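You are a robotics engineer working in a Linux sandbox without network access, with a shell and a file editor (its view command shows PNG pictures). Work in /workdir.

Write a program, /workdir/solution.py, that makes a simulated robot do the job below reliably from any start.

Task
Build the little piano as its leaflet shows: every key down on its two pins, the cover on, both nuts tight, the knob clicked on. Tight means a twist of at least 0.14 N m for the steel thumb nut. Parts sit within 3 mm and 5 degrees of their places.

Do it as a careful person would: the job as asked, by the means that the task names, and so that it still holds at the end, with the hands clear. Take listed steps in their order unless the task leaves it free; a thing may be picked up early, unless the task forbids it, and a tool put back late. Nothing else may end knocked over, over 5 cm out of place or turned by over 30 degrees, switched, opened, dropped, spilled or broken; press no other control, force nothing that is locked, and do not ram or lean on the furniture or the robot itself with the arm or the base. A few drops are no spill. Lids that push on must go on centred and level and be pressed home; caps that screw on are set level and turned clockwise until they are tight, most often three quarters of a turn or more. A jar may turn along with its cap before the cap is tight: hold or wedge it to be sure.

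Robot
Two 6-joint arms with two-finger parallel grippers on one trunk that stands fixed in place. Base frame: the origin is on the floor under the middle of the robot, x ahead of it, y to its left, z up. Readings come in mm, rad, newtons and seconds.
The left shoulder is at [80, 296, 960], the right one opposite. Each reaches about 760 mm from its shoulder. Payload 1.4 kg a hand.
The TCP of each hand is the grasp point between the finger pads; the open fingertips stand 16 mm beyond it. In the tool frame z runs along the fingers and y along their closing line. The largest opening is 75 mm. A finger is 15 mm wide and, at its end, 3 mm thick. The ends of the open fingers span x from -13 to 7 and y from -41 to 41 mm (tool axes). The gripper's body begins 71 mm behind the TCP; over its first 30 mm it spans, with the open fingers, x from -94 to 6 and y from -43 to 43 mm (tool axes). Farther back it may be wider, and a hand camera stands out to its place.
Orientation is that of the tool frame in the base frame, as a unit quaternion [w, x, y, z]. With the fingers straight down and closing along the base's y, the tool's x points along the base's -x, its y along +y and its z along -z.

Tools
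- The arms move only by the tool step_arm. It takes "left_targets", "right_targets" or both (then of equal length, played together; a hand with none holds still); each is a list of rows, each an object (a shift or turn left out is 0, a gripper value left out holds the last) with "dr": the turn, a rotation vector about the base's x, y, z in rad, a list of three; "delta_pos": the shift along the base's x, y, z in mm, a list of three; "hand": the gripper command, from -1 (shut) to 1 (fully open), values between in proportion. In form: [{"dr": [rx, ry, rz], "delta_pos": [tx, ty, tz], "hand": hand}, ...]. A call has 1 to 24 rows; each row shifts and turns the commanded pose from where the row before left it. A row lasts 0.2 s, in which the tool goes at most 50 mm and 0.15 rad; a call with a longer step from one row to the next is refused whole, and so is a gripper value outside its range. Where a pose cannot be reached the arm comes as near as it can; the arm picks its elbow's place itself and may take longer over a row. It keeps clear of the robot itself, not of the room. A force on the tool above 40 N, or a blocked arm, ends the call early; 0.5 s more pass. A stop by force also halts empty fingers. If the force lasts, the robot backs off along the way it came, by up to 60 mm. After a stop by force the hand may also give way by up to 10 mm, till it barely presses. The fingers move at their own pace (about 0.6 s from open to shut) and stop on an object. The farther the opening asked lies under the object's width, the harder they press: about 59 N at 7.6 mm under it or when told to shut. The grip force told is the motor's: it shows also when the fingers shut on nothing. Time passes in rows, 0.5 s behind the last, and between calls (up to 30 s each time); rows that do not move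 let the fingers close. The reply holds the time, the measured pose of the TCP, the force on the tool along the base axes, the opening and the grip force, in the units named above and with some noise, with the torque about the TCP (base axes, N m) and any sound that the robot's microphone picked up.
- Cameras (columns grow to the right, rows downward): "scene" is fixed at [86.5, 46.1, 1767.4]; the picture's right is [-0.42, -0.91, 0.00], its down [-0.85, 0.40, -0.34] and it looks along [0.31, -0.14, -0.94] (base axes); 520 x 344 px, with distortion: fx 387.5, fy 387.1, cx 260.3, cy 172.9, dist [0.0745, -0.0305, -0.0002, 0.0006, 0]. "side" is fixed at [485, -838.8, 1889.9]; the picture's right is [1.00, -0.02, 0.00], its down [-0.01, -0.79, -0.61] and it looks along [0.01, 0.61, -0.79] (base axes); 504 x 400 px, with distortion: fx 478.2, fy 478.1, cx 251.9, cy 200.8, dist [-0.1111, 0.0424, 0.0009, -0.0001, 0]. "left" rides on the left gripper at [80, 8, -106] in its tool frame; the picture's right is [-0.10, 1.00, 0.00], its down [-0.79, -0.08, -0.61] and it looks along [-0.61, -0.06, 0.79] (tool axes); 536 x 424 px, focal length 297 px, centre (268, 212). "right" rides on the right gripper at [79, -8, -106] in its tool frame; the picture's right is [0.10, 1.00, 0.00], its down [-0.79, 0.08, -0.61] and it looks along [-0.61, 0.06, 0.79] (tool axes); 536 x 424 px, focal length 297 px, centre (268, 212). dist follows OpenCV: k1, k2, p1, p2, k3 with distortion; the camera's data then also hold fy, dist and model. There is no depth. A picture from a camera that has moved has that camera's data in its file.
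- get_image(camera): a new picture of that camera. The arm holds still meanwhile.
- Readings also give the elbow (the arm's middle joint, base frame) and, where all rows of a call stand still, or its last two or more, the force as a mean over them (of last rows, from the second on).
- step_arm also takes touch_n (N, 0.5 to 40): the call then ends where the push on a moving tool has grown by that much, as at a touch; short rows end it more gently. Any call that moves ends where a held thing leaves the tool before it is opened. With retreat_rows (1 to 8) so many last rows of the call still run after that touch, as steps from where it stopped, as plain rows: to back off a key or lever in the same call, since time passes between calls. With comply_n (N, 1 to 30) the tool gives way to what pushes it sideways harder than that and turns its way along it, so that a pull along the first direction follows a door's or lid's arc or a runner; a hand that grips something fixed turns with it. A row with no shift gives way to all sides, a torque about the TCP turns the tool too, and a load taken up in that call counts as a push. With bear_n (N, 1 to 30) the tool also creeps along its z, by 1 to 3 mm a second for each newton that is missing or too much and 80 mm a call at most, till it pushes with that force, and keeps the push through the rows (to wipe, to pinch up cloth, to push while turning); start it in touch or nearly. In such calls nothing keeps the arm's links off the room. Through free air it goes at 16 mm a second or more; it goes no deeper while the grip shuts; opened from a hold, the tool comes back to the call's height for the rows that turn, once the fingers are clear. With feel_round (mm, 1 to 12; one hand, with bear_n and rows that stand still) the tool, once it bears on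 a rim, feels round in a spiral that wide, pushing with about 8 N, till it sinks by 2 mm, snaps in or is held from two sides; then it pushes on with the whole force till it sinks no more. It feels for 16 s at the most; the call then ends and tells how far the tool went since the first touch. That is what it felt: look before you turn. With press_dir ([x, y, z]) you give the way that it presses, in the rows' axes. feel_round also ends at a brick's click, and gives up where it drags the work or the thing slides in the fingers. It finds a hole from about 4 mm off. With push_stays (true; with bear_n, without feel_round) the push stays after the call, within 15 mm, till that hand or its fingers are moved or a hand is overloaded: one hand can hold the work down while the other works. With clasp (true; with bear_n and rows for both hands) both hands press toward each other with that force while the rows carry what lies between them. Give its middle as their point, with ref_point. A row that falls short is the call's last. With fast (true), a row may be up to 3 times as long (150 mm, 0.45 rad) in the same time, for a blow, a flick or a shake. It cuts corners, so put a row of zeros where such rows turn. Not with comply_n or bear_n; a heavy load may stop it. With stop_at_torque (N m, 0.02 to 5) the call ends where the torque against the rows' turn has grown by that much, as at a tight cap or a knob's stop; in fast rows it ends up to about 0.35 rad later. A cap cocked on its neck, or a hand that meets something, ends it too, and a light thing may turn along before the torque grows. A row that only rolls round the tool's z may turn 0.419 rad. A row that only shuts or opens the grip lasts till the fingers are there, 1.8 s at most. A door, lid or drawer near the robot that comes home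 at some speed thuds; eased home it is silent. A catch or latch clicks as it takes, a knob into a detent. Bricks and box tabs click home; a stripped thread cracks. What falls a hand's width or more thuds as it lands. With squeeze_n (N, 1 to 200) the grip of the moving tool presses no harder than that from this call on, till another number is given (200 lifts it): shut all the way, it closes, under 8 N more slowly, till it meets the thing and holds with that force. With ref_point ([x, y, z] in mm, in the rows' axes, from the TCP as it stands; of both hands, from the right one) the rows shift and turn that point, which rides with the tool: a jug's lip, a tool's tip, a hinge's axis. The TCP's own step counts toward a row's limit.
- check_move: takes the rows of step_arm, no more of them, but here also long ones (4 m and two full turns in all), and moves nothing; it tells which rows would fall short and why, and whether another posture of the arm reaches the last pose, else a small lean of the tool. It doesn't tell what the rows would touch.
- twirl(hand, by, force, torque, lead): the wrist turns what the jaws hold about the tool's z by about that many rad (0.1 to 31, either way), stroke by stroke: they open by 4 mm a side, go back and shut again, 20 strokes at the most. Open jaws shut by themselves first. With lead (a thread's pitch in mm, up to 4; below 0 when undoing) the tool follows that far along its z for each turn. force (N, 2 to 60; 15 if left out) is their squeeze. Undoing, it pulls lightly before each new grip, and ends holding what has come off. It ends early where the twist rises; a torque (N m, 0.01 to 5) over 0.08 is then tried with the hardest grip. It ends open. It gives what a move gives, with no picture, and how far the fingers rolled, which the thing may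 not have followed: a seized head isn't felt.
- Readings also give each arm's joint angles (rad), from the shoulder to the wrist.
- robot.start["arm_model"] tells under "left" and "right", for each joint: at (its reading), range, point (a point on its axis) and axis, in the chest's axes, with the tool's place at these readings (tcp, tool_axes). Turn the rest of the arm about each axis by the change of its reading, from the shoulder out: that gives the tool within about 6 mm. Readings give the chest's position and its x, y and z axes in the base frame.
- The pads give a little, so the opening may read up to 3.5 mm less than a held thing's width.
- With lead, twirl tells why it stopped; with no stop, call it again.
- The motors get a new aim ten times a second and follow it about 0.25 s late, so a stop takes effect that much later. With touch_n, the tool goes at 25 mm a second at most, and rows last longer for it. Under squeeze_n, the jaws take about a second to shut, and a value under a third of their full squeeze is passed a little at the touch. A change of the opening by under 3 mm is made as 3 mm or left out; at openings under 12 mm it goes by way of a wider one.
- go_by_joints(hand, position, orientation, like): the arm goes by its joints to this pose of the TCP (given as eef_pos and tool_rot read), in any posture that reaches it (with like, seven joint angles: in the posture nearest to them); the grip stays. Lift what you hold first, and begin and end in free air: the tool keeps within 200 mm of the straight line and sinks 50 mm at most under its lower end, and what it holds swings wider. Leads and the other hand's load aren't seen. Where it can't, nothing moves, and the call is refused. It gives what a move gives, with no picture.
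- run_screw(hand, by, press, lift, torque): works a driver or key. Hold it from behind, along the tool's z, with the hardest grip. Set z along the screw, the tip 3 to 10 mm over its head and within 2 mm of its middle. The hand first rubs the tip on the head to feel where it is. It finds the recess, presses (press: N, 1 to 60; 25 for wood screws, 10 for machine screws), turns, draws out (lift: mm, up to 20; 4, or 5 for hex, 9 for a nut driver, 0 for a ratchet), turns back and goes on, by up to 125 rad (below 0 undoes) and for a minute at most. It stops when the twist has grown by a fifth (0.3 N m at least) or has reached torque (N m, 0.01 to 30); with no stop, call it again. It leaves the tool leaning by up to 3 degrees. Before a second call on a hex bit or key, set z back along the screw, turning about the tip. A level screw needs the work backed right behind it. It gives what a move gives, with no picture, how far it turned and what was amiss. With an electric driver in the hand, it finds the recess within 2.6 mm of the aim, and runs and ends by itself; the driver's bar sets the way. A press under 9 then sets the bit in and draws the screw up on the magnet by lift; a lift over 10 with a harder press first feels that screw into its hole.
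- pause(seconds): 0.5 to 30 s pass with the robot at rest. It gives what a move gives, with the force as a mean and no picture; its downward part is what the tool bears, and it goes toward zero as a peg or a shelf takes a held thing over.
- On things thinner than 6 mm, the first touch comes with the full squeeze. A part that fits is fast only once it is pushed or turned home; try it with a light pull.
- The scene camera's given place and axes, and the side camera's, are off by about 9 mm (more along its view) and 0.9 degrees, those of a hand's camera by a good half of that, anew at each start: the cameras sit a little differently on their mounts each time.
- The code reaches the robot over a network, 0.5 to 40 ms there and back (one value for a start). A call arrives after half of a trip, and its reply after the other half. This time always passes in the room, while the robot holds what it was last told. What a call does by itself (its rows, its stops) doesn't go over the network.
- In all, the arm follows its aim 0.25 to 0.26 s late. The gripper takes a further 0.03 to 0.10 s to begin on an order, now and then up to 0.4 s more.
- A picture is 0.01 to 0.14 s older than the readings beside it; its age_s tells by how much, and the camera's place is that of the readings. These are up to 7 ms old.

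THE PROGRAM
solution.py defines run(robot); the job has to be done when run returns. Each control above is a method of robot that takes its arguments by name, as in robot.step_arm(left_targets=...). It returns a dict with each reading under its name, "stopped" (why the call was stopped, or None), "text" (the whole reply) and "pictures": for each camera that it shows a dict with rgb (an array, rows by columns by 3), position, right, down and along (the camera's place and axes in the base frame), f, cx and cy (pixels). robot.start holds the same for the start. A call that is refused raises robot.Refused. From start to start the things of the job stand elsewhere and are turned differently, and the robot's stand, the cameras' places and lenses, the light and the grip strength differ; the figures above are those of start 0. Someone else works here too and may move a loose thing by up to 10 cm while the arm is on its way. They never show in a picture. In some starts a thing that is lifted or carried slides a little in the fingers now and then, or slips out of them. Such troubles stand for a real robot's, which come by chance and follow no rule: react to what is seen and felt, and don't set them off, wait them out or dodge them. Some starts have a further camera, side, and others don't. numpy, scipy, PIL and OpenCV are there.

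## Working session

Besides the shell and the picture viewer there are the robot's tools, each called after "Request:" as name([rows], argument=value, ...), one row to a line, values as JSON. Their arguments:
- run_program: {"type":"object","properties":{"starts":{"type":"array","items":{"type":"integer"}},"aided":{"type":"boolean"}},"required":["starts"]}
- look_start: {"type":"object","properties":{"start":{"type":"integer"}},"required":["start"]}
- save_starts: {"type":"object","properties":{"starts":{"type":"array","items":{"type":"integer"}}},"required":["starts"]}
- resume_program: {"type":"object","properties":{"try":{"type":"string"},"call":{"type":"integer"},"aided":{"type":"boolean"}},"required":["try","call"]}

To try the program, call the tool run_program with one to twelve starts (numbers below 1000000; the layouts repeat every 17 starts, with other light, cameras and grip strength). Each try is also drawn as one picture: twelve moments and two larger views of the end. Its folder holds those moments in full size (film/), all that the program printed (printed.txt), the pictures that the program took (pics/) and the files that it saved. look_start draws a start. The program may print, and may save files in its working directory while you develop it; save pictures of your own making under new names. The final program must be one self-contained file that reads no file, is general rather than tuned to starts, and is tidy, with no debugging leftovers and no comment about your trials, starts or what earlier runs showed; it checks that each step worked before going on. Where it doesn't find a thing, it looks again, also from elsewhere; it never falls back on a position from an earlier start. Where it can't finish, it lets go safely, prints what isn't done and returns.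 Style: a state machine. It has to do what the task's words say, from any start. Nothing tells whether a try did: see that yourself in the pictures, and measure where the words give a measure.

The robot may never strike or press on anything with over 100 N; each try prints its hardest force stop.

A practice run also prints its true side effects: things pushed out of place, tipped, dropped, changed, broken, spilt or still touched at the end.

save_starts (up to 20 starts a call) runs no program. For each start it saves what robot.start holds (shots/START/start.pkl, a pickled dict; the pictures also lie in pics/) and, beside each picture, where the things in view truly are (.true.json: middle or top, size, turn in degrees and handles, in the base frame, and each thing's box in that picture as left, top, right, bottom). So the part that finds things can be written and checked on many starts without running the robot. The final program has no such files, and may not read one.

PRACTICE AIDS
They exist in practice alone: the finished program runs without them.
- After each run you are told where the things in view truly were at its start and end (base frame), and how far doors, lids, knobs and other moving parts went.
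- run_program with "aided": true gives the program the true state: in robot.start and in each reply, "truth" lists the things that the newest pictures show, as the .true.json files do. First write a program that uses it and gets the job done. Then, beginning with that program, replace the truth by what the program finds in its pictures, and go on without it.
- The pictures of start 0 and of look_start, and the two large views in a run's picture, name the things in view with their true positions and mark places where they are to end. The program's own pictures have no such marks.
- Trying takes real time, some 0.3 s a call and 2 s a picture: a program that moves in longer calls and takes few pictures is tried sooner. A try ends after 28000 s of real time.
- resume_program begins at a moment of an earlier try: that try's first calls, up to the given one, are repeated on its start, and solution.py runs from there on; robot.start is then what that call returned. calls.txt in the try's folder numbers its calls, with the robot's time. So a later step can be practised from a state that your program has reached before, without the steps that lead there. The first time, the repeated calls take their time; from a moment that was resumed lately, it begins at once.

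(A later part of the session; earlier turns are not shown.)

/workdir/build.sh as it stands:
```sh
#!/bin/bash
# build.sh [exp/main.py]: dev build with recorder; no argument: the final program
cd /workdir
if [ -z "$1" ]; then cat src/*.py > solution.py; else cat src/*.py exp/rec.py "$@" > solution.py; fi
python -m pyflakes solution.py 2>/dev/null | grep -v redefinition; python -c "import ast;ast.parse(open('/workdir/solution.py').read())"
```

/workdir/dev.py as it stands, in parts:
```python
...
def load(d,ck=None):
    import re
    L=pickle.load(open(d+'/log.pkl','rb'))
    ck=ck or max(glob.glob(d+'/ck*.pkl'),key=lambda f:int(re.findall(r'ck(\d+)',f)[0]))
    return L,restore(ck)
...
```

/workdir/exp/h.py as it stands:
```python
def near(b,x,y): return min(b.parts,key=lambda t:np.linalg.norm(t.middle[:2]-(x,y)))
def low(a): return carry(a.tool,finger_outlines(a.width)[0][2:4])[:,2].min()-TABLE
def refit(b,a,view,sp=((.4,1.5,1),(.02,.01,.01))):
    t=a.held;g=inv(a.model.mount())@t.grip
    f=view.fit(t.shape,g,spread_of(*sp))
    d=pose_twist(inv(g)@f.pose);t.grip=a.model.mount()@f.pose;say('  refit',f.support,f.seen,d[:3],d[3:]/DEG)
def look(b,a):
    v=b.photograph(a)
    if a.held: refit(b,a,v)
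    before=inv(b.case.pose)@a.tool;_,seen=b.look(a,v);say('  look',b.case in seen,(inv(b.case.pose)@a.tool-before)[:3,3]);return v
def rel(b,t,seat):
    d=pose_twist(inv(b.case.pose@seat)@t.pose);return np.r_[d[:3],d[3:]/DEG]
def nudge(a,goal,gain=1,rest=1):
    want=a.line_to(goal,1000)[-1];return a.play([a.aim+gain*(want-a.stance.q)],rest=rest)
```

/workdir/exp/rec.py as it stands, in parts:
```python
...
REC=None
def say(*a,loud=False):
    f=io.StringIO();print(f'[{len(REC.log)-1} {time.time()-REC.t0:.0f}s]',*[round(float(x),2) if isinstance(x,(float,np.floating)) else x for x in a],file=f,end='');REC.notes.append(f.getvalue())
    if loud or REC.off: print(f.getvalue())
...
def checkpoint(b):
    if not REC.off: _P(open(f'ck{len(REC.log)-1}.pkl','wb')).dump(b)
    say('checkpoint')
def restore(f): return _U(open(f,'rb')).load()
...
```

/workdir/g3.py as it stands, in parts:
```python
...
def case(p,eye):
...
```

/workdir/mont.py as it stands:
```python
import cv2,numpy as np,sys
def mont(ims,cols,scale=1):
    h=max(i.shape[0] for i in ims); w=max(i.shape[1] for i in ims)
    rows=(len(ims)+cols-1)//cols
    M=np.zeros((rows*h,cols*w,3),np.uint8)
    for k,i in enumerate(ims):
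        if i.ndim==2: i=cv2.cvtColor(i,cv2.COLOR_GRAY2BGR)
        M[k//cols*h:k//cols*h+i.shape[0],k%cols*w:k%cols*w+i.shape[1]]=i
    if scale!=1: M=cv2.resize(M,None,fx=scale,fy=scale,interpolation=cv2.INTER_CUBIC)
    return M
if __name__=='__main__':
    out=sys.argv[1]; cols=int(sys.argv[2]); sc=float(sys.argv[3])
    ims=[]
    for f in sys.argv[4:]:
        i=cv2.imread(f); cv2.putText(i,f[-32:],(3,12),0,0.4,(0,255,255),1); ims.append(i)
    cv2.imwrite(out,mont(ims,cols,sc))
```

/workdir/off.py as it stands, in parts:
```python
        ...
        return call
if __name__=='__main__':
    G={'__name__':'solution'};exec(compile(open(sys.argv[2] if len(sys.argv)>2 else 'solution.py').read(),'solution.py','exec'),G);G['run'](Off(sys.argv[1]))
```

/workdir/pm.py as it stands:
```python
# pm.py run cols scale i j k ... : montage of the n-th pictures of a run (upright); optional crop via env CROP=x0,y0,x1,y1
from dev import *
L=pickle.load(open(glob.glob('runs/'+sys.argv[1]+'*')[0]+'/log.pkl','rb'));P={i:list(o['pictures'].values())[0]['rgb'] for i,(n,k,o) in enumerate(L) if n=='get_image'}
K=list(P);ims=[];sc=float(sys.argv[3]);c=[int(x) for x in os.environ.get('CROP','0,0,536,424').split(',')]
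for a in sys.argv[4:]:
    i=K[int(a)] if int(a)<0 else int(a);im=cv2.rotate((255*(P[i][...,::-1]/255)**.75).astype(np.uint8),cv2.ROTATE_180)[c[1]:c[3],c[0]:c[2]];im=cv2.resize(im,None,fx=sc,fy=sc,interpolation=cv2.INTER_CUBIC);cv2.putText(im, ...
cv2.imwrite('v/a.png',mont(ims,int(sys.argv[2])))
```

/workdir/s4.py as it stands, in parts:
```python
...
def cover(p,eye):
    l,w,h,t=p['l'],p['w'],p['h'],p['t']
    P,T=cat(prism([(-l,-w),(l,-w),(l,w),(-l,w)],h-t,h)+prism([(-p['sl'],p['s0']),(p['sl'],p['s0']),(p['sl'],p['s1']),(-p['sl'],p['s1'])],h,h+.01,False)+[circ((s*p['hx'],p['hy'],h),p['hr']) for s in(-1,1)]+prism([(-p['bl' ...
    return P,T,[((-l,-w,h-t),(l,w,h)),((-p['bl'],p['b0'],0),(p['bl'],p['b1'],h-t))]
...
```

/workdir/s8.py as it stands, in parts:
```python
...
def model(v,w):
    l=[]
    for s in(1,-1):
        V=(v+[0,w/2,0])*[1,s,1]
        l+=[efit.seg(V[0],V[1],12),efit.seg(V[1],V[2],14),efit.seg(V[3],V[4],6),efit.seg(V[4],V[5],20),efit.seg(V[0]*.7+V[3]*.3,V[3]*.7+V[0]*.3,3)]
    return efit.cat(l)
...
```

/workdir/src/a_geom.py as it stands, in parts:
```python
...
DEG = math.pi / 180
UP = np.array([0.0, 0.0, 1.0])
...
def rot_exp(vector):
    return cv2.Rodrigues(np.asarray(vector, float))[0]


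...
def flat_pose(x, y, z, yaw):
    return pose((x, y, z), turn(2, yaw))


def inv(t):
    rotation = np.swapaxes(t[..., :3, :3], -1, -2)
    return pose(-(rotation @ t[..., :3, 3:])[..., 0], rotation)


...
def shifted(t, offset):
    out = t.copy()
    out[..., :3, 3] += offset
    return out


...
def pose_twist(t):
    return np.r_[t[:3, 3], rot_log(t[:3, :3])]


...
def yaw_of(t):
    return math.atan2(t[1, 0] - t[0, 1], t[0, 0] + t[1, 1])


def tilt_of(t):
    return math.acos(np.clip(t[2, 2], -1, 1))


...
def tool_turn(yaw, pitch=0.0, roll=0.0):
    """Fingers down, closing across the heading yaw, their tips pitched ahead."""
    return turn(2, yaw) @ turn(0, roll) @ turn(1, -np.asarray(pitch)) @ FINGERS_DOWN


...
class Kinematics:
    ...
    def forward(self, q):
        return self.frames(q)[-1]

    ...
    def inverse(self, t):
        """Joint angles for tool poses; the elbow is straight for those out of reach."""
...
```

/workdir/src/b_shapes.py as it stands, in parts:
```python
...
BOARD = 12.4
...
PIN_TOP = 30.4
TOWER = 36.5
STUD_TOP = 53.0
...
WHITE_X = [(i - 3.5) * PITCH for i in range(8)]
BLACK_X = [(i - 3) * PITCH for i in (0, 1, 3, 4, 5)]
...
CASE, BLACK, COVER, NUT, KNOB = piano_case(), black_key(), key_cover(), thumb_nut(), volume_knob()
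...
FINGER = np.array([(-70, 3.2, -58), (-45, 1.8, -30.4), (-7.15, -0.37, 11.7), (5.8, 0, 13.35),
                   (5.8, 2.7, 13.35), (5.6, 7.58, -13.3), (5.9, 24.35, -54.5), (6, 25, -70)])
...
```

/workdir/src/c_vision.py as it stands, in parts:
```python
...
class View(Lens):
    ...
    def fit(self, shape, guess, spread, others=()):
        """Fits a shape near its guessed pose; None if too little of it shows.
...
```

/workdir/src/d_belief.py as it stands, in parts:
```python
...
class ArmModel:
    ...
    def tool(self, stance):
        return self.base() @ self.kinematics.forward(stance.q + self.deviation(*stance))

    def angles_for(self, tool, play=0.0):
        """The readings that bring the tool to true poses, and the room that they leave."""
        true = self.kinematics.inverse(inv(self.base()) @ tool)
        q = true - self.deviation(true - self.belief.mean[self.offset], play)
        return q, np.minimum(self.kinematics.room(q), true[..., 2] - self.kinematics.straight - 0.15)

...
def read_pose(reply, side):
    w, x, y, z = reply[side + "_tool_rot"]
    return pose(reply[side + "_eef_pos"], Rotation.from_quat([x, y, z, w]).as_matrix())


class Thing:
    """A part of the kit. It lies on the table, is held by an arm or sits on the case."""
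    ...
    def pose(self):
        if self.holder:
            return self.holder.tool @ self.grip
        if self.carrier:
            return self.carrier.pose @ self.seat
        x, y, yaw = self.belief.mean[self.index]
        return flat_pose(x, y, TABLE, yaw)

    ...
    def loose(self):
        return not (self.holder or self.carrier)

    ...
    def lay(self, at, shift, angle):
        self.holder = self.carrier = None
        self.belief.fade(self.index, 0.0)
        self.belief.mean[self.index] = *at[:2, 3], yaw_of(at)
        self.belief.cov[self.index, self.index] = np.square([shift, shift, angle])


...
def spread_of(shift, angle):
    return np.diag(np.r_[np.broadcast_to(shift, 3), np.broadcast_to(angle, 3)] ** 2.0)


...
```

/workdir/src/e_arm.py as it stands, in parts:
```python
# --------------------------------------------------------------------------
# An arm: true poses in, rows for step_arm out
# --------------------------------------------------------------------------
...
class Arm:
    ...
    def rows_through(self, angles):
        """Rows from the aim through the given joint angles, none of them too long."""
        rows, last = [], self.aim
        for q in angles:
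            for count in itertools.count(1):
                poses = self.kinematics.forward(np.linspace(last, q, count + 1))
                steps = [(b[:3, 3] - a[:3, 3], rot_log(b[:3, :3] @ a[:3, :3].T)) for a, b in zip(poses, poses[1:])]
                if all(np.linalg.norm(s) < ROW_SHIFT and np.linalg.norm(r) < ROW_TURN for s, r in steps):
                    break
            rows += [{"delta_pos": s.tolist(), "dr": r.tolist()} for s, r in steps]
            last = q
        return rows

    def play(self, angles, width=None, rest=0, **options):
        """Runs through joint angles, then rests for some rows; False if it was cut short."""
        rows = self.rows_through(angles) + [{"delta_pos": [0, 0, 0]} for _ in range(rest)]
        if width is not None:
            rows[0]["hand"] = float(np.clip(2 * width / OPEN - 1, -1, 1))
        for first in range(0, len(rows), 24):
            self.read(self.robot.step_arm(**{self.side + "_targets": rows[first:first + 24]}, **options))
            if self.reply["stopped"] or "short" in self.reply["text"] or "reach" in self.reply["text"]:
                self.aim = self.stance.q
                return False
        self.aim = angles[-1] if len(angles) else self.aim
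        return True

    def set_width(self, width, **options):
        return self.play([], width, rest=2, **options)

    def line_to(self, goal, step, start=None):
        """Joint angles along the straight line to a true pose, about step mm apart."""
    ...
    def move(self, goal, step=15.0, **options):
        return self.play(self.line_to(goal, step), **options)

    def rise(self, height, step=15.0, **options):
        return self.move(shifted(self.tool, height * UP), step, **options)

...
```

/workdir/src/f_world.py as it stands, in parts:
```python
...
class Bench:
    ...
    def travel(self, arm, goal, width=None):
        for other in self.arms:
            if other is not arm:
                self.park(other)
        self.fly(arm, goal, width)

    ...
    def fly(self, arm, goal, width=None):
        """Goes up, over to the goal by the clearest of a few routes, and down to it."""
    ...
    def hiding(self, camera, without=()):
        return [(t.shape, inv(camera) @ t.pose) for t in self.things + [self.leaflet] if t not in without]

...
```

```bash
cd /workdir; cat > t1.py <<'E'
from dev import *
L=pickle.load(open('runs/009_start1/log.pkl','rb'))
for h,r in (('right',range(4,21)),('left',range(26,43))):
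    P=np.array([L[i][2][h+'_eef_pos'] for i in r]);Q=np.array([L[i][2][h+'_joint angles'] for i in r])[:,[0,1,3,4,5,6]]
    print(h);print((P-P[0]).T);print(((Q-Q[0])/DEG).T.round(1))
E
python t1.py
```

```text
right
[[  0.    0.2   0.4   0.2   0.8   0.   -0.4  -0.6  -0.4  -0.4  -0.5  -0.5  -0.5  -0.5  -0.5  -0.5  -0.5]
 [  0.    0.3   0.4   0.2   0.3   0.   -0.2   0.   -0.1  -0.1   0.1   0.    0.2   0.3   0.    0.1  -0.1]
 [  0.   -1.3  -2.7  -4.   -4.9  -6.9  -8.  -10.5 -11.5 -12.1 -12.1 -12.1 -12.2 -12.2 -12.3 -12.3 -12.4]]
[[ 0.   0.   0.   0.   0.   0.   0.   0.   0.   0.   0.   0.   0.   0.   0.   0.   0. ]
 [ 0.   0.2  0.4  0.5  0.7  0.8  0.9  1.2  1.4  1.5  1.5  1.5  1.5  1.5  1.5  1.5  1.5]
 [ 0.   0.1  0.1  0.1  0.1  0.4  0.6  0.6  0.7  0.7  0.7  0.7  0.7  0.7  0.7  0.7  0.7]
 [ 0.  -0.2 -0.5 -0.6 -0.8 -1.3 -1.5 -1.8 -2.  -2.1 -2.2 -2.2 -2.2 -2.2 -2.2 -2.2 -2.2]
 [ 0.   0.   0.   0.   0.   0.   0.   0.   0.   0.   0.   0.   0.   0.   0.   0.  -0.1]
 [ 0.   0.   0.   0.   0.   0.1  0.1  0.1  0.1  0.1  0.1  0.1  0.1  0.1  0.1  0.1  0.1]]
left
[[  0.   -0.2  -0.8   0.1  -0.3   0.4  -0.6  -0.3  -0.2  -0.1  -0.1  -0.1  -0.2  -0.1  -0.1  -0.1  -0.2]
 [  0.    0.4   0.2   0.1   0.2   0.2  -0.1   0.1   0.2   0.2   0.3   0.5   0.1   0.3   0.3   0.3   0.3]
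 [  0.   -1.7  -3.6  -4.7  -7.5  -8.5 -10.4 -11.5 -11.7 -11.9 -12.  -12.2 -12.4 -12.5 -12.6 -12.7 -12.7]]
[[ 0.  -0.1  0.  -0.1  0.  -0.1  0.   0.   0.   0.  -0.1 -0.1  0.   0.  -0.1 -0.1 -0.1]
 [ 0.   0.2  0.5  0.7  1.1  1.2  1.4  1.6  1.6  1.6  1.6  1.7  1.7  1.7  1.8  1.8  1.8]
 [ 0.   0.1  0.1  0.2  0.2  0.2  0.4  0.4  0.3  0.3  0.3  0.3  0.3  0.3  0.3  0.3  0.3]
 [ 0.  -0.4 -0.5 -0.8 -1.1 -1.4 -1.6 -1.8 -1.8 -1.9 -1.9 -1.9 -1.9 -1.9 -1.9 -1.9 -1.9]
 [ 0.   0.   0.   0.   0.   0.   0.   0.   0.   0.   0.   0.   0.   0.   0.   0.   0. ]
 [ 0.   0.   0.   0.   0.   0.   0.   0.   0.   0.   0.   0.   0.   0.   0.   0.   0. ]]
```

```bash
cd /workdir; cat plot.py | head -30; cat > t1.py <<'E'
from dev import *
import plot
for d in ('006_start1','006_start4'):
    L=pickle.load(open(f'runs/{d}/log.pkl','rb'));st=L[0][1];K=Kinematics(st['arm_model']['right'],st['chest position'])
    S=[e for e in L if e[0]=='step' and e[1]=='right'][-6-6*57:-6]
    A=np.array([K.inverse(e[2]) for e in S])/DEG;Q=np.array([K.inverse(read_pose(e[3],'right')) for e in S])/DEG;A0=A[0].copy()
    for j in range(4):
        print('J',j+1,' '.join(f'{x:.0f}' for x in 100*(Q[57*j:57*j+57,j]-A0[j])))
    print('J1 while others',' '.join(f'{x:.0f}' for x in 100*(Q[57:140,0]-A0[0])))
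    print('J2 while J1',' '.join(f'{x:.0f}' for x in 100*(Q[:57,1]-A0[1])))
    print('J3 while J1',' '.join(f'{x:.0f}' for x in 100*(Q[:57,2]-A0[2])))
E
python t1.py
```

```text
import cv2,numpy as np
def plot(series,w=440,h=260,title='',dots=True):
    im=np.full((h,w,3),255,np.uint8);cols=[(0,0,0),(0,0,255),(255,0,0),(0,150,0),(200,0,200),(0,160,220),(150,150,0)]
    S=[(np.arange(len(s)),np.array(s)) if np.ndim(s)==1 else (np.array(s[0]),np.array(s[1])) for s in series]
    x0,x1=min(s[0].min() for s in S),max(s[0].max() for s in S);y0,y1=min(s[1].min() for s in S),max(s[1].max() for s in S)
    for k,(x,y) in enumerate(S):
        p=np.c_[35+(x-x0)/(x1-x0+1e-9)*(w-45),h-18-(y-y0)/(y1-y0+1e-9)*(h-36)].astype(np.int32)
        cv2.polylines(im,[p],False,cols[k%7],1,cv2.LINE_AA)
        if dots:
            for q in p: cv2.circle(im,tuple(map(int,q)),2,cols[k%7],-1)
    for t,p in((f'{y1:.2f}',(0,22)),(f'{y0:.2f}',(0,h-18)),(f'{x0:.2f}',(35,h-4)),(f'{x1:.2f}',(w-45,h-4)),(title,(60,12))): cv2.putText(im,t,p,0,0.38,(0,0,0))
    return im
J 1 -25 -20 -20 -7 -6 5 4 21 20 41 41 42 48 48 53 51 48 50 39 42 42 32 32 26 25 25 18 5 6 -5 -4 -11 -12 -13 -19 -24 -22 -36 -34 -40 -51 -57 -63 -59 -61 -54 -54 -37 -46 -50 -31 -39 -39 -44 -30 -30 -24
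J 2 4 5 1 -4 -6 -0 2 16 15 17 19 18 16 16 55 64 43 65 65 65 58 67 65 65 64 62 61 53 53 45 53 43 19 18 20 22 22 17 5 6 4 -57 -51 -52 -73 -64 -68 -68 -62 -68 -68 -59 -68 -62 -22 -15 -17
J 3 -26 -25 4 5 70 70 74 66 82 87 101 104 88 75 74 74 74 75 75 59 60 56 11 19 19 16 -12 2 -1 -1 -17 -28 -31 -31 -26 -37 -37 -57 -57 -135 -87 -91 -94 -97 -97 -73 -75 -88 -34 -40 -40 -32 -29 -29 -5 -9 -5
J 4 -8 -17 5 46 46 107 83 91 108 107 177 189 232 208 272 284 230 253 249 159 199 208 199 72 97 40 56 66 25 15 -61 -69 -30 -33 -80 -79 -102 -118 -165 -168 -205 -203 -304 -306 -235 -232 -263 -253 -203 -186 -156 -138 -142 -68 -65 -75 -19
J1 while others -20 -19 -20 -10 -13 -28 -19 -3 -5 -5 -5 -11 -11 -8 -16 -15 -3 -10 -10 -10 -15 -13 -12 -12 -9 -12 -7 -10 -10 -7 -10 -7 -2 -3 -4 -3 3 -4 5 3 0 -1 -5 -6 -6 -6 -1 -1 2 -4 -4 -6 -1 -5 7 -3 -3 -3 -3 -2 -2 -7 -7 -21 -4 -2 -14 2 3 0 -16 5 5 5 2 2 5 5 4 2 7 7 7
J2 while J1 -37 -23 -23 -23 -20 -19 -17 -18 -20 -15 -16 2 0 0 11 1 11 2 -10 -7 -7 -1 -1 -1 -1 -1 -1 -2 -2 -3 -3 11 -8 -8 -4 -1 1 -2 -0 6 9 -2 -8 -7 -6 -8 -8 2 -8 -8 -12 -2 -2 6 5 5 6
J3 while J1 13 5 5 5 -0 -2 -4 0 1 -6 -7 -22 -28 -28 -45 -26 -44 -27 -11 -17 -17 -26 -26 -24 -25 -25 -15 -7 -10 -5 -8 -32 7 12 29 21 17 18 16 -0 -12 7 14 12 11 13 14 5 -0 10 6 -5 -5 -17 -18 -18 -17
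J 1 -12 -13 -7 9 11 27 27 27 36 45 51 54 52 54 54 54 55 53 53 49 40 40 40 35 35 21 20 13 4 2 2 -3 -3 -10 -22 -28 -35 -35 -40 -51 -58 -64 -62 -60 -61 -61 -61 -55 -46 -45 -44 -44 -31 -33 -28 -27 -27
J 2 -20 -22 -14 -7 3 3 3 2 6 3 6 11 9 14 13 13 11 35 30 33 36 37 31 37 28 41 26 17 24 24 20 27 28 23 22 20 6 2 7 8 -12 -10 -48 -50 -44 -41 -34 -45 -45 -45 -41 -45 -51 -7 -17 -9 -15
J 3 -40 -17 -16 60 61 61 61 38 35 35 58 61 103 97 100 100 100 90 107 86 98 25 28 16 -4 4 15 3 5 22 15 21 16 -32 -46 -46 -46 -65 -70 -75 -71 -59 -63 -66 -69 -66 -66 -52 -59 -5 -16 7 4 4 5 5 18
J 4 -25 -22 -9 46 33 47 63 100 90 186 176 163 230 236 230 232 238 212 224 185 190 150 143 100 89 55 65 24 23 -10 -12 -65 -51 -108 -117 -149 -147 -130 -142 -200 -193 -289 -275 -257 -261 -262 -254 -234 -205 -204 -97 -102 -114 -110 -76 -16 -13
J1 while others -26 -26 -21 -24 -20 -20 -19 -20 -12 -16 -14 -13 -16 -17 -18 -18 -17 -7 -13 -13 -15 -15 -12 -14 -10 -12 -8 -10 -11 -1 -8 -6 -5 -9 -10 -13 4 -9 3 3 -20 -0 -2 -1 -7 -8 -17 -1 -1 -1 1 -0 -12 4 6 7 1 2 -1 2 3 3 3 3 3 4 4 3 4 17 8 9 9 9 -13 2 -7 3 15 4 10 5 12
J2 while J1 -64 -62 -52 -42 -40 -33 -31 -31 -40 -28 -32 -26 -18 -15 -15 -15 -13 -13 -14 -14 -12 -12 -12 -14 -14 -22 -14 -1 -24 -17 -17 -8 -8 -14 -18 -19 -12 -12 -12 -18 -17 -19 -17 -17 -16 -16 -16 -23 -8 -9 -9 -8 -14 -10 -14 -21 -21
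J3 while J1 70 66 53 27 42 25 23 23 51 33 36 29 4 4 4 4 2 4 3 3 2 2 2 6 6 9 5 -13 19 25 25 11 12 16 29 29 17 17 17 23 22 26 25 24 23 23 23 35 7 1 -2 -1 -1 -2 7 29 29
```

```bash
cd /workdir; cat >> exp/h.py <<'E'
def gripof(x,y,yaw,pitch,h=3.5):
    R=tool_turn(yaw*DEG,pitch*DEG);tips=FINGER[2:4]*(1,0,1)@R.T
    return pose((x,y,h)-np.array([0,0,tips[:,2].min()])-(R@(1,0,9))*(1,1,0),R)
def glide(a,goal,step=2.,**kw):
    lag=a.aim-a.stance.q
    return a.play([q+lag for q in a.line_to(goal,step)],rest=1,**kw)
def pick(b,a,t,G,w,opening=16):
    b.travel(a,shifted(t.pose@G,45*UP),w+opening);b.look(a)
    a.move(shifted(t.pose@G,16*UP),5,rest=2);b.look(a)
    glide(a,shifted(t.pose@G,5*UP),3);glide(a,t.pose@G,2)
    say('off',(inv(t.pose)@a.tool-G)[:3,3],low(a));a.set_width(0);say('shut',a.width,(inv(t.pose)@a.tool-G)[:3,3])
    g=inv(t.pose)@a.tool;g[:3,3]+=G[:3,1]*(G[:3,1]@(G-g)[:3,3]);t.grip=inv(g);t.holder=a;a.held=t
    a.rise(25,6,rest=2);look(b,a)
def insert(b,a,key,seat,top=PIN_TOP-BOARD,off=(0,0),search=True,deep=7):
    seat0=seat;seat=shifted(seat,(*off,0))
    goal=lambda h,dx=0,dy=0: b.case.pose@shifted(seat,(dx,dy,h))@inv(key.grip)
    room=a.model.angles_for(goal(top+20))[1];say('room',room)
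    if room<0: return
    if rel(b,key,seat)[2]>top+25 or np.abs(rel(b,key,seat)[:2]).max()>10: b.fly(a,goal(top+22));look(b,a);say(rel(b,key,seat))
    glide(a,goal(top+9),3);look(b,a);say(rel(b,key,seat))
    for h in (6.5,4,2,0,-2): glide(a,goal(top+h),2);say(h,rel(b,key,seat),a.force)
    def step(dx,dy,dz,g=.5):
        r=rel(b,key,seat);a.play([a.kinematics.inverse(shifted(a.kinematics.forward(a.aim),b.case.pose[:3,:3]@(g*(dx-r[0]),g*(dy-r[1]),dz)))],rest=1)
        say(rel(b,key,seat0)[:3],a.force,'lag',(a.kinematics.forward(a.aim)-a.kinematics.forward(a.stance.q))[:3,3])
    for k in range(40 if search else 5):
        lag=(a.kinematics.forward(a.aim)-a.kinematics.forward(a.stance.q))[2,3]
        z=rel(b,key,seat)[2]
        if z<top-deep: break
        rad=0 if z<top-3 else .45*math.sqrt(k)
        step(rad*math.cos(1.1*k),rad*math.sin(1.1*k),-1.5 if lag>(-7 if z>top-3 else -14) else 0,.6 if z>top-3 else 0)
    look(b,a);say('end',rel(b,key,seat0));return rel(b,key,seat)[2]<top-4
def release(b,a,key,seat,w,h=35):
    a.set_width(w+7);key.holder=a.held=None;key.carrier=b.case;key.seat=seat
    glide(a,shifted(a.tool,h*UP),5);a.set_width(75);v,_=b.look(a);g=inv(a.camera)@key.pose
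    f=v.fit(key.shape,g,spread_of((.7,.7,3),(.03,.005,.01)),b.hiding(a.camera,[key]));d=pose_twist(inv(g)@f.pose);say('seated',f.support,f.seen,d[:3],d[3:]/DEG)
E
cat > exp/x2.py <<'E'
def main(robot):
    b=restore('/workdir/runs/008_start1/ck126.pkl');b.shots=None;L,R=b.arms
    for a,xy,i,x,w,p in ((R,(361,-97),5,0,9,10),(L,(347,147),0,-2.75,14.5,22),(L,(360,54),1,0,9,25)):
        key=near(b,*xy);seat=pose((WHITE_X[i],100,BOARD));say('=====',i)
        pick(b,a,key,gripof(x,-38,90,p,5),w)
        if i==5: checkpoint(b)
        if not insert(b,a,key,seat): return
        release(b,a,key,seat,w)
    checkpoint(b)
E
./build.sh exp/h.py exp/x2.py
```

```text
(no output)
```

Request:
resume_program(try="008_start1", call=126)

```text
start 1: the program ran to its end; ended at 583 s after 88 calls; force stops 0; side effects: none; picture: runs/011_start1/film.png
truly, at the start (base frame, mm): red piano case middle [508.0, -53.0, 766.0], turned -89.0 degrees; white piano key middle [400.0, -234.0, 746.0], turned 98.0 degrees; white piano key middle [362.0, 50.0, 746.0], turned -91.0 degrees; white piano key middle [331.0, -349.0, 746.0], turned -136.0 degrees; white piano key middle [350.0, 142.0, 746.0], turned -93.0 degrees; white piano key middle [361.0, -101.0, 746.0], turned -89.0 degrees; white piano key middle [278.0, -218.0, 746.0], turned -165.0 degrees; white piano key middle [362.0, 100.0, 746.0], turned -88.0 degrees; white piano key middle [358.0, -9.0, 746.0], turned -82.0 degrees; black piano key middle [552.0, 212.0, 750.0], turned -170.0 degrees; black piano key middle [618.0, 152.0, 750.0], turned 175.0 degrees; black piano key middle [464.0, 224.0, 750.0], turned 12.0 degrees; black piano key middle [496.0, 313.0, 750.0], turned 93.0 degrees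; black piano key middle [350.0, 213.0, 750.0], turned -25.0 degrees; grey key cover middle [575.0, -310.0, 747.0], turned -54.0 degrees; steel thumb nut middle [273.0, 79.0, 747.0], turned -95.0 degrees
truly, at the end (base frame, mm): red piano case middle [508.0, -53.0, 766.0], turned -89.0 degrees; white piano key middle [400.0, -234.0, 746.0], turned 98.0 degrees; white piano key middle [506.0, -7.0, 760.0], turned -89.0 degrees; white piano key middle [331.0, -349.0, 746.0], turned -136.0 degrees; white piano key middle [505.0, 14.0, 760.0], turned -89.0 degrees; white piano key middle [508.0, -90.0, 760.0], turned -90.0 degrees; white piano key middle [278.0, -218.0, 746.0], turned -165.0 degrees; white piano key middle [362.0, 100.0, 746.0], turned -88.0 degrees; white piano key middle [358.0, -9.0, 746.0], turned -82.0 degrees; black piano key middle [552.0, 212.0, 750.0], turned -170.0 degrees; black piano key middle [618.0, 152.0, 750.0], turned 175.0 degrees; black piano key middle [464.0, 224.0, 750.0], turned 12.0 degrees; black piano key middle [496.0, 313.0, 750.0], turned 93.0 degrees; black piano key middle [350.0, 213.0, 750.0], turned -25.0 degrees; grey key cover middle [575.0, -310.0, 747.0], turned -54.0 degrees; steel thumb nut middle [409.0, -348.0, 747.0], turned 22.0 degrees
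```

```bash
cd /workdir; cat runs/011_start1/notes.txt | sed 's/ [0-9]*s\]/]/; s/  */ /g' | cut -c1-110
```

```text
[0] ===== 5
[7] off [ 0.2 -0.97 0.23] 5.23
[8] shut 7.7 [-0.25 -0.53 -0.28]
[10] refit 0.95 0.8 [-0.01 0.43 -0.79] [0.27 0.1 0.07]
[10] look True [-0.02 -0.11 -0.01]
[10] checkpoint
[10] room 0.31
[12] refit 0.87 0.79 [ 0.04 -0.17 0.09] [-0.17 0.09 -0.03]
[12] look True [ 0.68 -0.31 -0.1 ]
[12] [-0.83 -1.38 41.48 -0.23 -0.33 0.04]
[14] refit 0.91 0.81 [-0.03 0.36 -0.25] [0.4 0.16 0.01]
[14] look True [-0. -0.13 0.02]
[14] [-0.75 -0.62 25.33 0.61 0.04 0.08]
[15] 6.5 [ 0.02 0.64 25.99 0.06 0.28 -0.01] [-2.4 -1.2 0.2]
[16] 4 [ 0.05 0.8 24.75 0.15 0.3 -0.03] [0.1 0.1 0.8]
[17] 2 [ 0.92 -0.18 17.37 -0.45 0.01 -0.02] [-3.4 -1.1 0.7]
[18] 0 [ 1.01 -0.31 14.4 -0.05 0.17 -0.12] [0.6 0.5 0.4]
[19] -2 [ 0.81 -0.2 16.35 -0.04 -0.14 0.07] [-1.1 -1. 0.4]
[20] [-0.1 0.91 17.74] [-1.6 -0.7 -0.2] lag [-0.73 0.12 -0.21]
[21] [ 0.02 0.37 16.69] [ 1. -0.4 0. ] lag [-0.57 0.31 -0.39]
[22] [ 0.05 0.4 16.6 ] [ 0.8 -0.3 -0.1] lag [-0.43 0.23 -1.67]
[23] [-0.02 -0.21 14.93] [2.4 1.4 0.4] lag [-0.3 0.59 -1.45]
[24] [-0.02 -0.41 13.83] [0.7 0.9 0.3] lag [-0.14 0.57 -1.73]
[25] [-0.06 -0.45 13.36] [-0.2 0.1 1.1] lag [-0.28 0.86 -2.62]
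[26] [-0.2 0. 13.07] [ 0.3 0.1 -0.3] lag [-0.62 0.44 -3.6 ]
[27] [-0.15 -0.23 11.4 ] [ 0.6 -1.2 0.8] lag [-0.36 0.42 -3.18]
[28] [-0.43 -0.25 9.85] [ 0.3 -0.7 0.4] lag [-0.4 0.2 -2.96]
[29] refit 0.94 0.8 [-0.09 -0.12 0.26] [-0.02 -0. 0.03]
[29] look True [ 0.03 0.1 -0.1 ]
[29] end [-0.5 -0.22 10.02 0.22 -0.12 0.12]
[33] seated 0.91 0.93 [-0.06 -0.31 0.06] [ 0.43 0.04 -0.99]
[33] ===== 0
[41] off [ 0.69 0.99 -1.17] 3.81
[42] shut 13.5 [ 0.12 1.08 -1.14]
[44] refit 0.92 0.8 [ 0.05 -0.11 -0.5 ] [0.23 0.11 0.23]
[44] look True [-0.65 0.08 0.33]
[44] room 0.64
[46] refit 0.82 0.8 [-0.02 0.64 -0.35] [0.16 0.12 0.19]
[46] look True [0.59 0.36 0.11]
[46] [-1. 1.64 42.01 0.27 -0.13 0.15]
[48] refit 0.85 0.8 [ 0.03 0.08 -0.03] [0.09 0.01 0.01]
[48] look True [0.07 0.21 0.28]
[48] [ 0.15 1.44 28.87 0.2 -0.02 0.15]
[49] 6.5 [-0.86 -0.44 22.36 -0.12 0.2 -0.01] [-0.4 0.9 0.1]
[50] 4 [ 0.58 -0.38 22.27 0.07 0.06 -0.05] [ 0.6 1.1 -0.7]
[51] 2 [ 0.52 -0.47 20.8 0.07 0.04 0.03] [-0.8 0.5 0.6]
[52] 0 [ 1.04 -0.03 18.34 0.22 -0.08 -0.03] [-0.2 0.8 -0.5]
[53] -2 [ 0.49 -0.21 14.59 -0.09 0.07 0.01] [-5.6 4.3 0.3]
[54] [ 0.66 0.06 13.61] [-0.6 0.1 -0.6] lag [-0.39 0.56 -1.79]
[55] [ 0.61 0.13 13.51] [-0.1 0.2 0.7] lag [-0.44 0.42 -3.22]
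[56] [ 0.47 0. 11.24] [ 0.4 -1.1 0.8] lag [-0.3 0.39 -2.55]
[57] [ 0.6 0.19 10.45] [-0.2 0.1 0.3] lag [-0.45 0.46 -3.28]
[58] refit 0.87 0.8 [0.09 0.03 0.08] [ 0.09 -0.01 -0.07]
[58] look True [-0.33 0.67 0.27]
[58] end [ 0.26 0.83 10.77 0.02 0. 0.02]
[62] seated 0.91 0.92 [-0.12 -0.44 0.4 ] [ 0.11 0.04 -0.14]
[62] ===== 1
[68] off [-0.8 -1.28 -1.2 ] 3.85
[69] shut 7.7 [-0.71 -1.23 -1.2 ]
[71] refit 0.89 0.74 [ 0.11 -0.43 -0.51] [ 0.07 -0.2 -0.12]
[71] look True [ 0.13 -0.09 0.06]
[71] room 0.58
[73] refit 0.83 0.72 [-0.12 -0.63 0.22] [-0.13 -0.06 0. ]
[73] look True [ 0.42 0.56 -0.21]
[73] [ 1.49 -1.39 42.49 0.09 -0.06 -0.01]
[75] refit 0.83 0.72 [ 0.01 -0.15 0.07] [-0.04 -0. -0.03]
[75] look True [0.26 0.25 0.53]
[75] [ 1.02 -0.85 26.62 0.06 -0.06 -0.01]
[76] 6.5 [-0.46 -0.16 24.69 -0.04 0.06 0.02] [-0.1 -0.1 0.6]
[77] 4 [-0.61 -0.04 21.91 0.05 0.04 0.06] [-0.6 0.8 0.4]
[78] 2 [-0.55 -0.15 19.57 -0.05 0.09 -0.01] [-1.5 1.4 0.4]
[79] 0 [-0.56 -0.32 17.73 -0.15 0.1 0.07] [-0.3 0.3 0.9]
[80] -2 [ 0.77 -0.55 13.01 -0.41 -0.05 -0.45] [ 0.6 -1.3 0.5]
[81] [ 0.77 -0.45 12.91] [ 0. 0.3 -0.2] lag [ 2.23 -1.03 1. ]
[82] [ 0.47 -0.55 11.22] [-0.6 -0.2 0. ] lag [ 2.57 -1.06 1.17]
[83] [ 0.43 -0.56 10.84] [-1. 0.6 0.5] lag [ 2.92 -0.69 0.03]
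[84] refit 0.86 0.74 [ 0.13 0.16 -0.04] [ 0.07 0.01 -0.07]
[84] look True [ 0.18 0.19 -0.01]
[84] end [ 0.69 -0.3 10.74 -0.24 -0.07 -0.49]
[88] seated 0.92 0.92 [ 0.6 -0.36 0.26] [ 0.33 0.01 -0.24]
[88] checkpoint
```

```bash
cd /workdir
python pm.py 011 3 1 14 29 33 58 62 88
```

```text
(no output)
```

View /workdir/v/a.png

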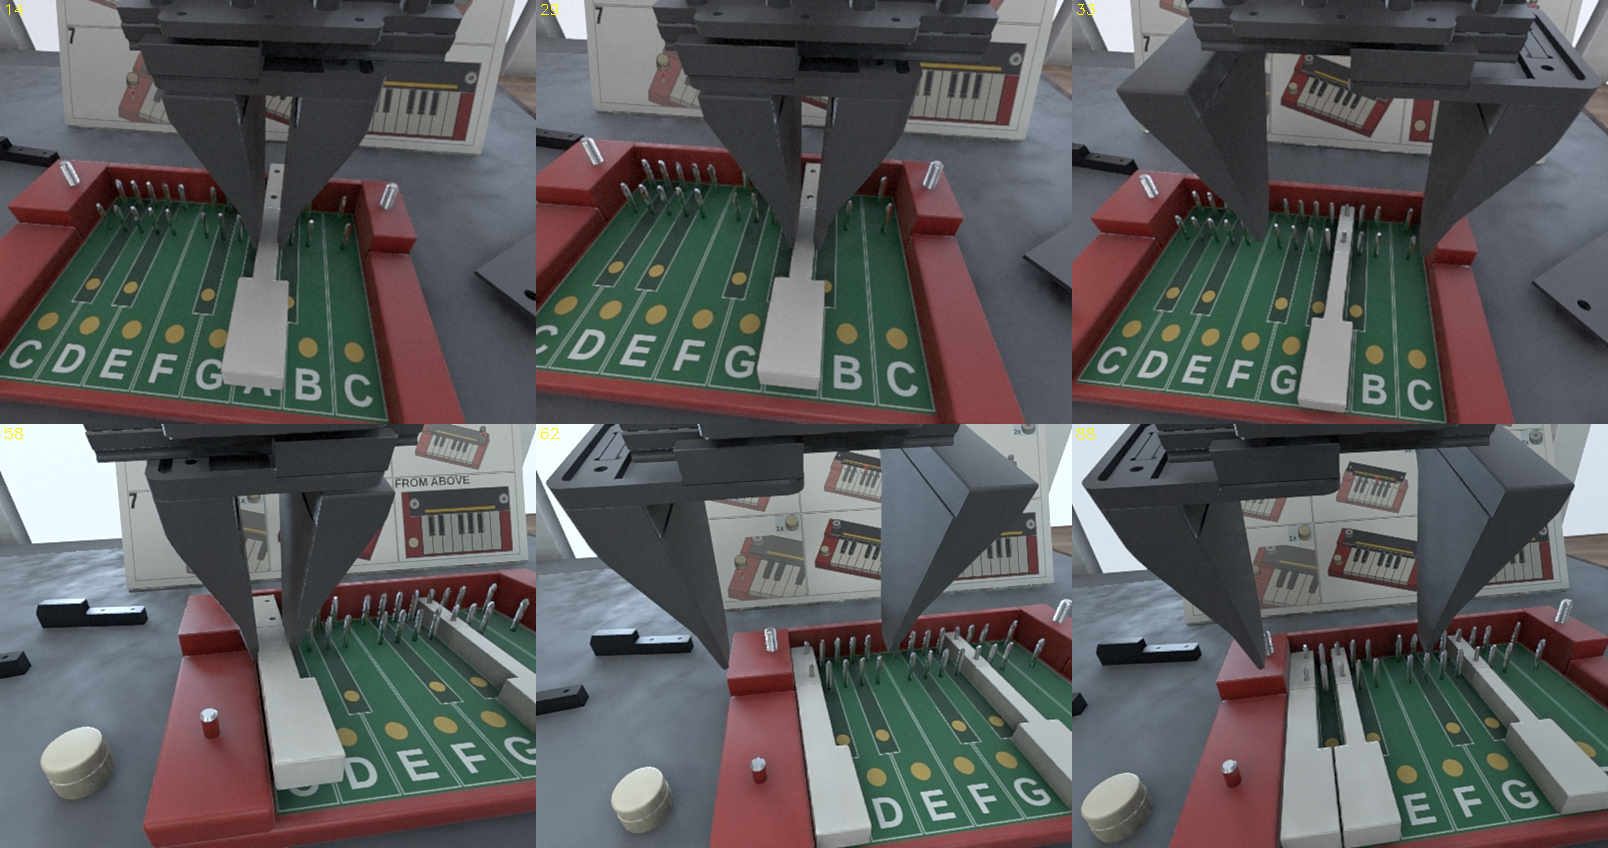

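```bash
cd /workdir; cat > exp/x2.py <<'E'
def tru(tag):
    o=REC.log[-1][2]
    for t in o.get('truth') or []:
        if 'white' not in t['name'] or t['centre'][2]>750: say('   T',tag,t['name'],t['centre'],t.get('yaw'),t.get('size'))
def main(robot):
    b=restore('/workdir/runs/011_start1/ck88.pkl');b.shots=None;L,R=b.arms
    key=near(b,357,-5);seat=pose((WHITE_X[7],100,BOARD));pick(b,R,key,gripof(0,-40,90,10,5),20)
    if not insert(b,R,key,seat,off=(-2.2,0.5)): return
    release(b,R,key,seat,20);tru('')
    key=near(b,460,230);seat=pose((BLACK_X[0],100,BOARD));say('=== black',yaw_of(key.pose)/DEG)
    key=near(b,346,217);say(yaw_of(key.pose)/DEG)
    b.parts.append(Thing(b.belief,COVER,flat_pose(577,-303,740,-53*DEG)@pose(-COVER.middle),(4,4,.03)));cover=b.parts[-1]
    # drag the case by its back wall
    G=gripof(40,125.35,180,5,27);a=R;say('room',a.model.angles_for(b.case.pose@G)[1])
    if a.model.angles_for(b.case.pose@G)[1]<.03: G=gripof(96.6,95,90,12,27);w=22.8
    else: w=5.3
    b.travel(a,shifted(b.case.pose@G,45*UP),w+9);b.look(a);glide(a,shifted(b.case.pose@G,16*UP),3);b.look(a);glide(a,shifted(b.case.pose@G,5*UP));glide(a,b.case.pose@G)
    a.set_width(0);say('shut',a.width,a.force);b.look(a);g=inv(b.case.pose)@a.tool
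    for k in range(4):
        glide(a,shifted(a.tool,(-20,-5,0)),4);say('drag',a.force,a.torque,(a.tool@inv(g))[:3,3],yaw_of(a.tool@inv(g))/DEG,tilt_of(a.tool@inv(g))/DEG)
    b.case.lay(a.tool@inv(g),3,2*DEG);a.set_width(w+9);glide(a,shifted(a.tool,35*UP),5);b.look(a);say('case',b.case.pose[:3,3],yaw_of(b.case.pose)/DEG);tru('')
    checkpoint(b)
    a=R;G=gripof(-20,-1,0,0,5);say('room',a.model.angles_for(cover.pose@G)[1]);pick(b,a,cover,G,50,20);checkpoint(b)
    seat=pose((0,104,TOWER-11));insert(b,a,cover,seat,top=STUD_TOP-TOWER,deep=12);release(b,a,cover,seat,50);tru('');checkpoint(b)
E
./build.sh exp/h.py exp/x2.py; cat > nt.sh <<'E'
cat runs/$1*/notes.txt | sed 's/ [0-9]*s\]/]/; s/  */ /g; s/\[ /[/g; s/ \]/]/g' | cut -c1-${2:-120}; echo
E
chmod +x nt.sh
```

```text
(no output)
```

Request:
resume_program(try="011_start1", call=214, aided=true)

```text
start 1: the program ran to its end; ended at 655 s after 62 calls; force stops 0; side effects: ky white7 is still touched; picture: runs/012_start1/film.png
truly, at the start (base frame, mm): red piano case middle [508.0, -53.0, 766.0], turned -89.0 degrees; white piano key middle [400.0, -234.0, 746.0], turned 98.0 degrees; white piano key middle [362.0, 50.0, 746.0], turned -91.0 degrees; white piano key middle [331.0, -349.0, 746.0], turned -136.0 degrees; white piano key middle [350.0, 142.0, 746.0], turned -93.0 degrees; white piano key middle [361.0, -101.0, 746.0], turned -89.0 degrees; white piano key middle [278.0, -218.0, 746.0], turned -165.0 degrees; white piano key middle [362.0, 100.0, 746.0], turned -88.0 degrees; white piano key middle [358.0, -9.0, 746.0], turned -82.0 degrees; black piano key middle [552.0, 212.0, 750.0], turned -170.0 degrees; black piano key middle [618.0, 152.0, 750.0],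 turned 175.0 degrees; black piano key middle [464.0, 224.0, 750.0], turned 12.0 degrees; black piano key middle [496.0, 313.0, 750.0], turned 93.0 degrees; black piano key middle [350.0, 213.0, 750.0], turned -25.0 degrees; grey key cover middle [575.0, -310.0, 747.0], turned -54.0 degrees; steel thumb nut middle [273.0, 79.0, 747.0], turned -95.0 degrees
truly, at the end (base frame, mm): red piano case middle [508.0, -53.0, 766.0], turned -89.0 degrees; white piano key middle [400.0, -234.0, 746.0], turned 98.0 degrees; white piano key middle [506.0, -7.0, 760.0], turned -89.0 degrees; white piano key middle [331.0, -349.0, 746.0], turned -136.0 degrees; white piano key middle [505.0, 14.0, 760.0], turned -89.0 degrees; white piano key middle [508.0, -90.0, 760.0], turned -90.0 degrees; white piano key middle [278.0, -218.0, 746.0], turned -165.0 degrees; white piano key middle [362.0, 100.0, 746.0], turned -88.0 degrees; white piano key middle [511.0, -130.0, 780.0], turned -89.0 degrees; black piano key middle [552.0, 212.0, 750.0], turned -170.0 degrees; black piano key middle [618.0, 152.0, 750.0], turned 175.0 degrees; black piano key middle [464.0, 224.0, 750.0], turned 12.0 degrees; black piano key middle [496.0, 313.0, 750.0], turned 93.0 degrees; black piano key middle [350.0, 213.0, 750.0], turned -25.0 degrees; grey key cover middle [575.0, -310.0, 747.0], turned -54.0 degrees; steel thumb nut middle [273.0, 79.0, 747.0], turned -95.0 degrees
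```

```bash
cd /workdir; ./nt.sh 012 | grep -v -e "T black" -e "look True"
```

```text
[9] off [0.31 -0.63 -0.36] 4.63
[10] shut 19.3 [-0.24 -0.34 -0.56]
[12] refit 0.96 0.82 [-0.04 0.01 -0.35] [-0.03 0.15 0.13]
[12] room 0.51
[14] refit 0.91 0.82 [0.03 -0.44 0.22] [-0.2 0.15 0.04]
[14] [-1.69 -0.6 43.8 0.25 -0.03 0.27]
[16] refit 0.93 0.82 [-0.07 0.32 -0.26] [0.01 0.03 0.03]
[16] [0.07 -0.38 25.51 -0.2 -0.19 0.02]
[17] 6.5 [0.81 -0.97 20.85 -0.19 0.01 0.03] [0.3 0. -0.5]
[18] 4 [0.49 -0.7 21.14 -0.09 0.12 0.02] [0. -1.1 -0.8]
[19] 2 [-0.27 1.81 24.01 0.27 0.22 0.07] [-1.5 0. -0.4]
[20] 0 [-0.25 2.33 23.41 0.47 0.25 0.12] [-0.1 0. 1.8]
[21] -2 [0.15 2.62 22.76 0.65 0.28 -0.36] [-0.5 -0.7 3.9]
[22] [-2.09 3.02 22.71] [1.6 -0.5 5.3] lag [-5.94 -0.86 -11.58]
[23] [-2.38 2.95 22.61] [1.8 1.2 4.2] lag [-7.16 -1.19 -11.27]
[24] [-2.42 2.92 22.43] [-0.1 1.1 3.8] lag [-8.28 -1.24 -10.75]
[25] [-2.54 2.92 22.46] [1.7 -0.4 4.4] lag [-9.77 -1.09 -10.34]
[26] [-2.85 2.6 22.49] [1.4 0.2 3.1] lag [-11.38 -1.52 -10.03]
[27] [-2.79 2.58 22.42] [1.3 0.6 3.6] lag [-12.99 -2.23 -9.42]
[28] [-2.61 2.31 22.13] [1.8 0.3 3.] lag [-13.85 -2.87 -8.92]
[29] [-2.72 2.21 22.06] [2. 0.1 2.7] lag [-14.27 -2.86 -8.51]
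[30] [-2.64 2.18 22.06] [1.4 1. 3.1] lag [-14.72 -3. -8.4]
[31] [-2.75 2.19 21.98] [1.2 -0.1 2.2] lag [-16.07 -2.92 -8.09]
[32] [-2.58 1.93 21.92] [2.3 0.7 2.7] lag [-17.58 -3.25 -7.48]
[33] [-1.75 -0.33 20.95] [2.5 0.9 2.8] lag [-16.66 -3.45 -6.48]
[34] [-1.87 -0.42 20.76] [0. 0.6 2.6] lag [-15.74 -3.51 -7.77]
[35] [-1.47 -1.75 20.76] [-1.3 0. 2.1] lag [-13. -2.81 -7.96]
[36] [-1.36 -1.69 20.75] [-0.8 -1.4 1.6] lag [-11.46 -1.67 -8.16]
[37] [-1.39 -2.79 20.43] [-3.1 -1.9 1.2] lag [-9.99 -0.53 -8.15]
[38] [-1.42 -2.7 20.53] [-1.6 -0.8 1.6] lag [-9.21 -0.37 -8.14]
[39] [-1.46 -2.66 20.39] [-2. 0.1 2.] lag [-7.69 -0.85 -8.23]
[40] [-1.3 -2.74 20.35] [-1.1 0.1 2.6] lag [-5.11 -0.48 -8.52]
[41] [-1.52 -2.68 20.11] [-2.7 0.2 2.] lag [-2.52 0.5 -8.81]
[42] [-1.63 -2.03 19.77] [-7.2 -4. 2.9] lag [-1.14 1.16 -8.6]
[43] [-1.81 -1.53 20.06] [-2.6 -2.1 3.1] lag [-1.32 1.86 -8.79]
[44] [-1.85 -1.58 20.24] [-2.5 -1.3 3.8] lag [-1.25 1.73 -8.88]
[45] [-2.19 -0.98 20.25] [-2.1 -0.9 3.1] lag [-0.6 0.8 -8.87]
[46] [-2.58 0.36 19.91] [-7.5 -2.3 3.3] lag [-0.08 0.68 -8.55]
[47] [-3.16 1.56 20.1] [-1. -0.5 1.9] lag [-0.23 0.64 -8.64]
[48] [-3.08 1.55 20.19] [-0.2 -0.6 4.1] lag [-1.19 0.91 -8.63]
[49] [-2.79 1.47 20.16] [1.6 1.4 4.] lag [-3.04 0.39 -8.32]
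[50] [-2.9 1.38 20.19] [0.7 0.4 3.4] lag [-4.44 -0.81 -8.]
[51] [-2.89 1.32 20.2] [1.8 0.6 3.3] lag [-4.47 -1.63 -7.69]
[52] [-2.91 0.98 19.9] [-3.9 -1.5 2.4] lag [-3.52 -1.1 -7.28]
[53] [-2.93 1.43 20.04] [-2.3 -0.8 2.5] lag [-3.43 -1.08 -7.37]
[54] [-2.82 1.41 20.22] [-0.1 0.6 2.9] lag [-4.69 -0.98 -7.46]
[55] [-2.66 1.41 20.53] [1.4 0.6 2.8] lag [-6.49 -1.81 -7.15]
[56] [-3.01 1.47 20.75] [5.7 3.5 1.6] lag [-8.08 -2.25 -7.04]
[57] [-2.98 1.33 20.35] [1.4 0.7 2.9] lag [-7.4 -3.65 -6.53]
[58] [-3.02 1.38 20.27] [-2.6 0.6 2.7] lag [-6.52 -3.47 -7.82]
[59] [-2.97 1.39 20.26] [-1.1 -0.3 2.6] lag [-6.82 -2.67 -7.71]
[60] [-3.02 1.27 20.37] [1.9 1.2 3.7] lag [-8.49 -2.67 -7.6]
[61] [-2.93 0.91 20.72] [0.6 0.6 2.6] lag [-10.14 -3.35 -7.39]
[62] refit 0.93 0.82 [-0.08 0.1 0.44] [0.71 0.03 0.11]
[62] end [-2.95 1.92 21.7 2.83 0.31 -0.04]
```

```bash
cd /workdir; cat > t1.py <<'E'
from dev import *
import plot
def chain(*ds):
    L=[]
    for d in ds: x=pickle.load(open(f'runs/{d}/log.pkl','rb'));L+=x if not L else x[1:]
    return L
def servo(L):
    st=L[0][2];out=[]
    for h in('left','right'):
        K=Kinematics(st['arm_model'][h],st['chest position']);cmd=read_pose(st,h);e0=np.zeros(6)
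        for i,(n,kw,o) in enumerate(L):
            if n!='step_arm' or h+'_targets' not in kw: continue
            Q=[K.inverse(cmd)]
            for r in kw[h+'_targets']:
                cmd=pose(cmd[:3,3]+r.get('delta_pos',0),rot_exp(r.get('dr',(0,0,0)))@cmd[:3,:3]);Q.append(K.inverse(cmd))
            q=K.inverse(read_pose(o,h));out.append((h,i,np.array(Q)/DEG,e0,(q-Q[-1])/DEG));e0=out[-1][-1]
    return out
if __name__=='__main__':
    L=chain('008_start1','011_start1','012_start1')[:214+20];S=[s for s in servo(L) if np.abs(s[2][-1]-s[2][-2]).max()<1e-6];ims=[]
    for j in range(6):
        ser=[]
        for h in('left','right'):
            d=np.array([s[2][-1,j]-s[2][max(-9,-len(s[2])),j] for s in S if s[0]==h]);e=np.array([s[4][j] for s in S if s[0]==h]);ser.append((np.arcsinh(d/.5),e))
        im=np.full((260,440,3),255,np.uint8);im[130]=200;im[:,220]=200;im[[30,230]]=220
        for (x,y),c in zip(ser,((0,0,255),(255,0,0))):
            for a,b in zip(x,y): cv2.circle(im,(int(220+a*45),int(130-b*100)),2,c,-1)
        cv2.putText(im,f'J{j+1}',(5,15),0,.5,0);ims.append(im)
    cv2.imwrite('v/a.png',mont(ims,3))
    for s in servo(L):
        if s[1]>=214+13 and s[0]=='right': print(s[1]-214,len(s[2])-1,'d',s[2][-1]-s[2][0],'e',s[4])
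E
python t1.py
```

```text
13 18 d [-22.81  13.42 -31.48  17.09   2.1   15.8 ] e [ 0.06 -0.42 -0.13  0.15 -0.3   0.02]
15 7 d [-0.23  1.4   1.23 -2.38  0.1  -0.06] e [ 0.13 -0.2  -0.31  0.38 -0.47 -0.11]
17 2 d [-0.05 -0.18  0.58 -0.65  0.14  0.01] e [ 0.05 -0.02  0.21 -0.14 -0.39 -0.  ]
18 3 d [ 0.12  0.01 -0.3   0.11 -0.1  -0.1 ] e [-0.05 -0.13  0.62 -0.41 -0.21  0.07]
19 2 d [ 0.13  0.26 -0.23 -0.07 -0.19 -0.08] e [-0.12 -0.31  0.06  0.   -0.02  0.22]
```

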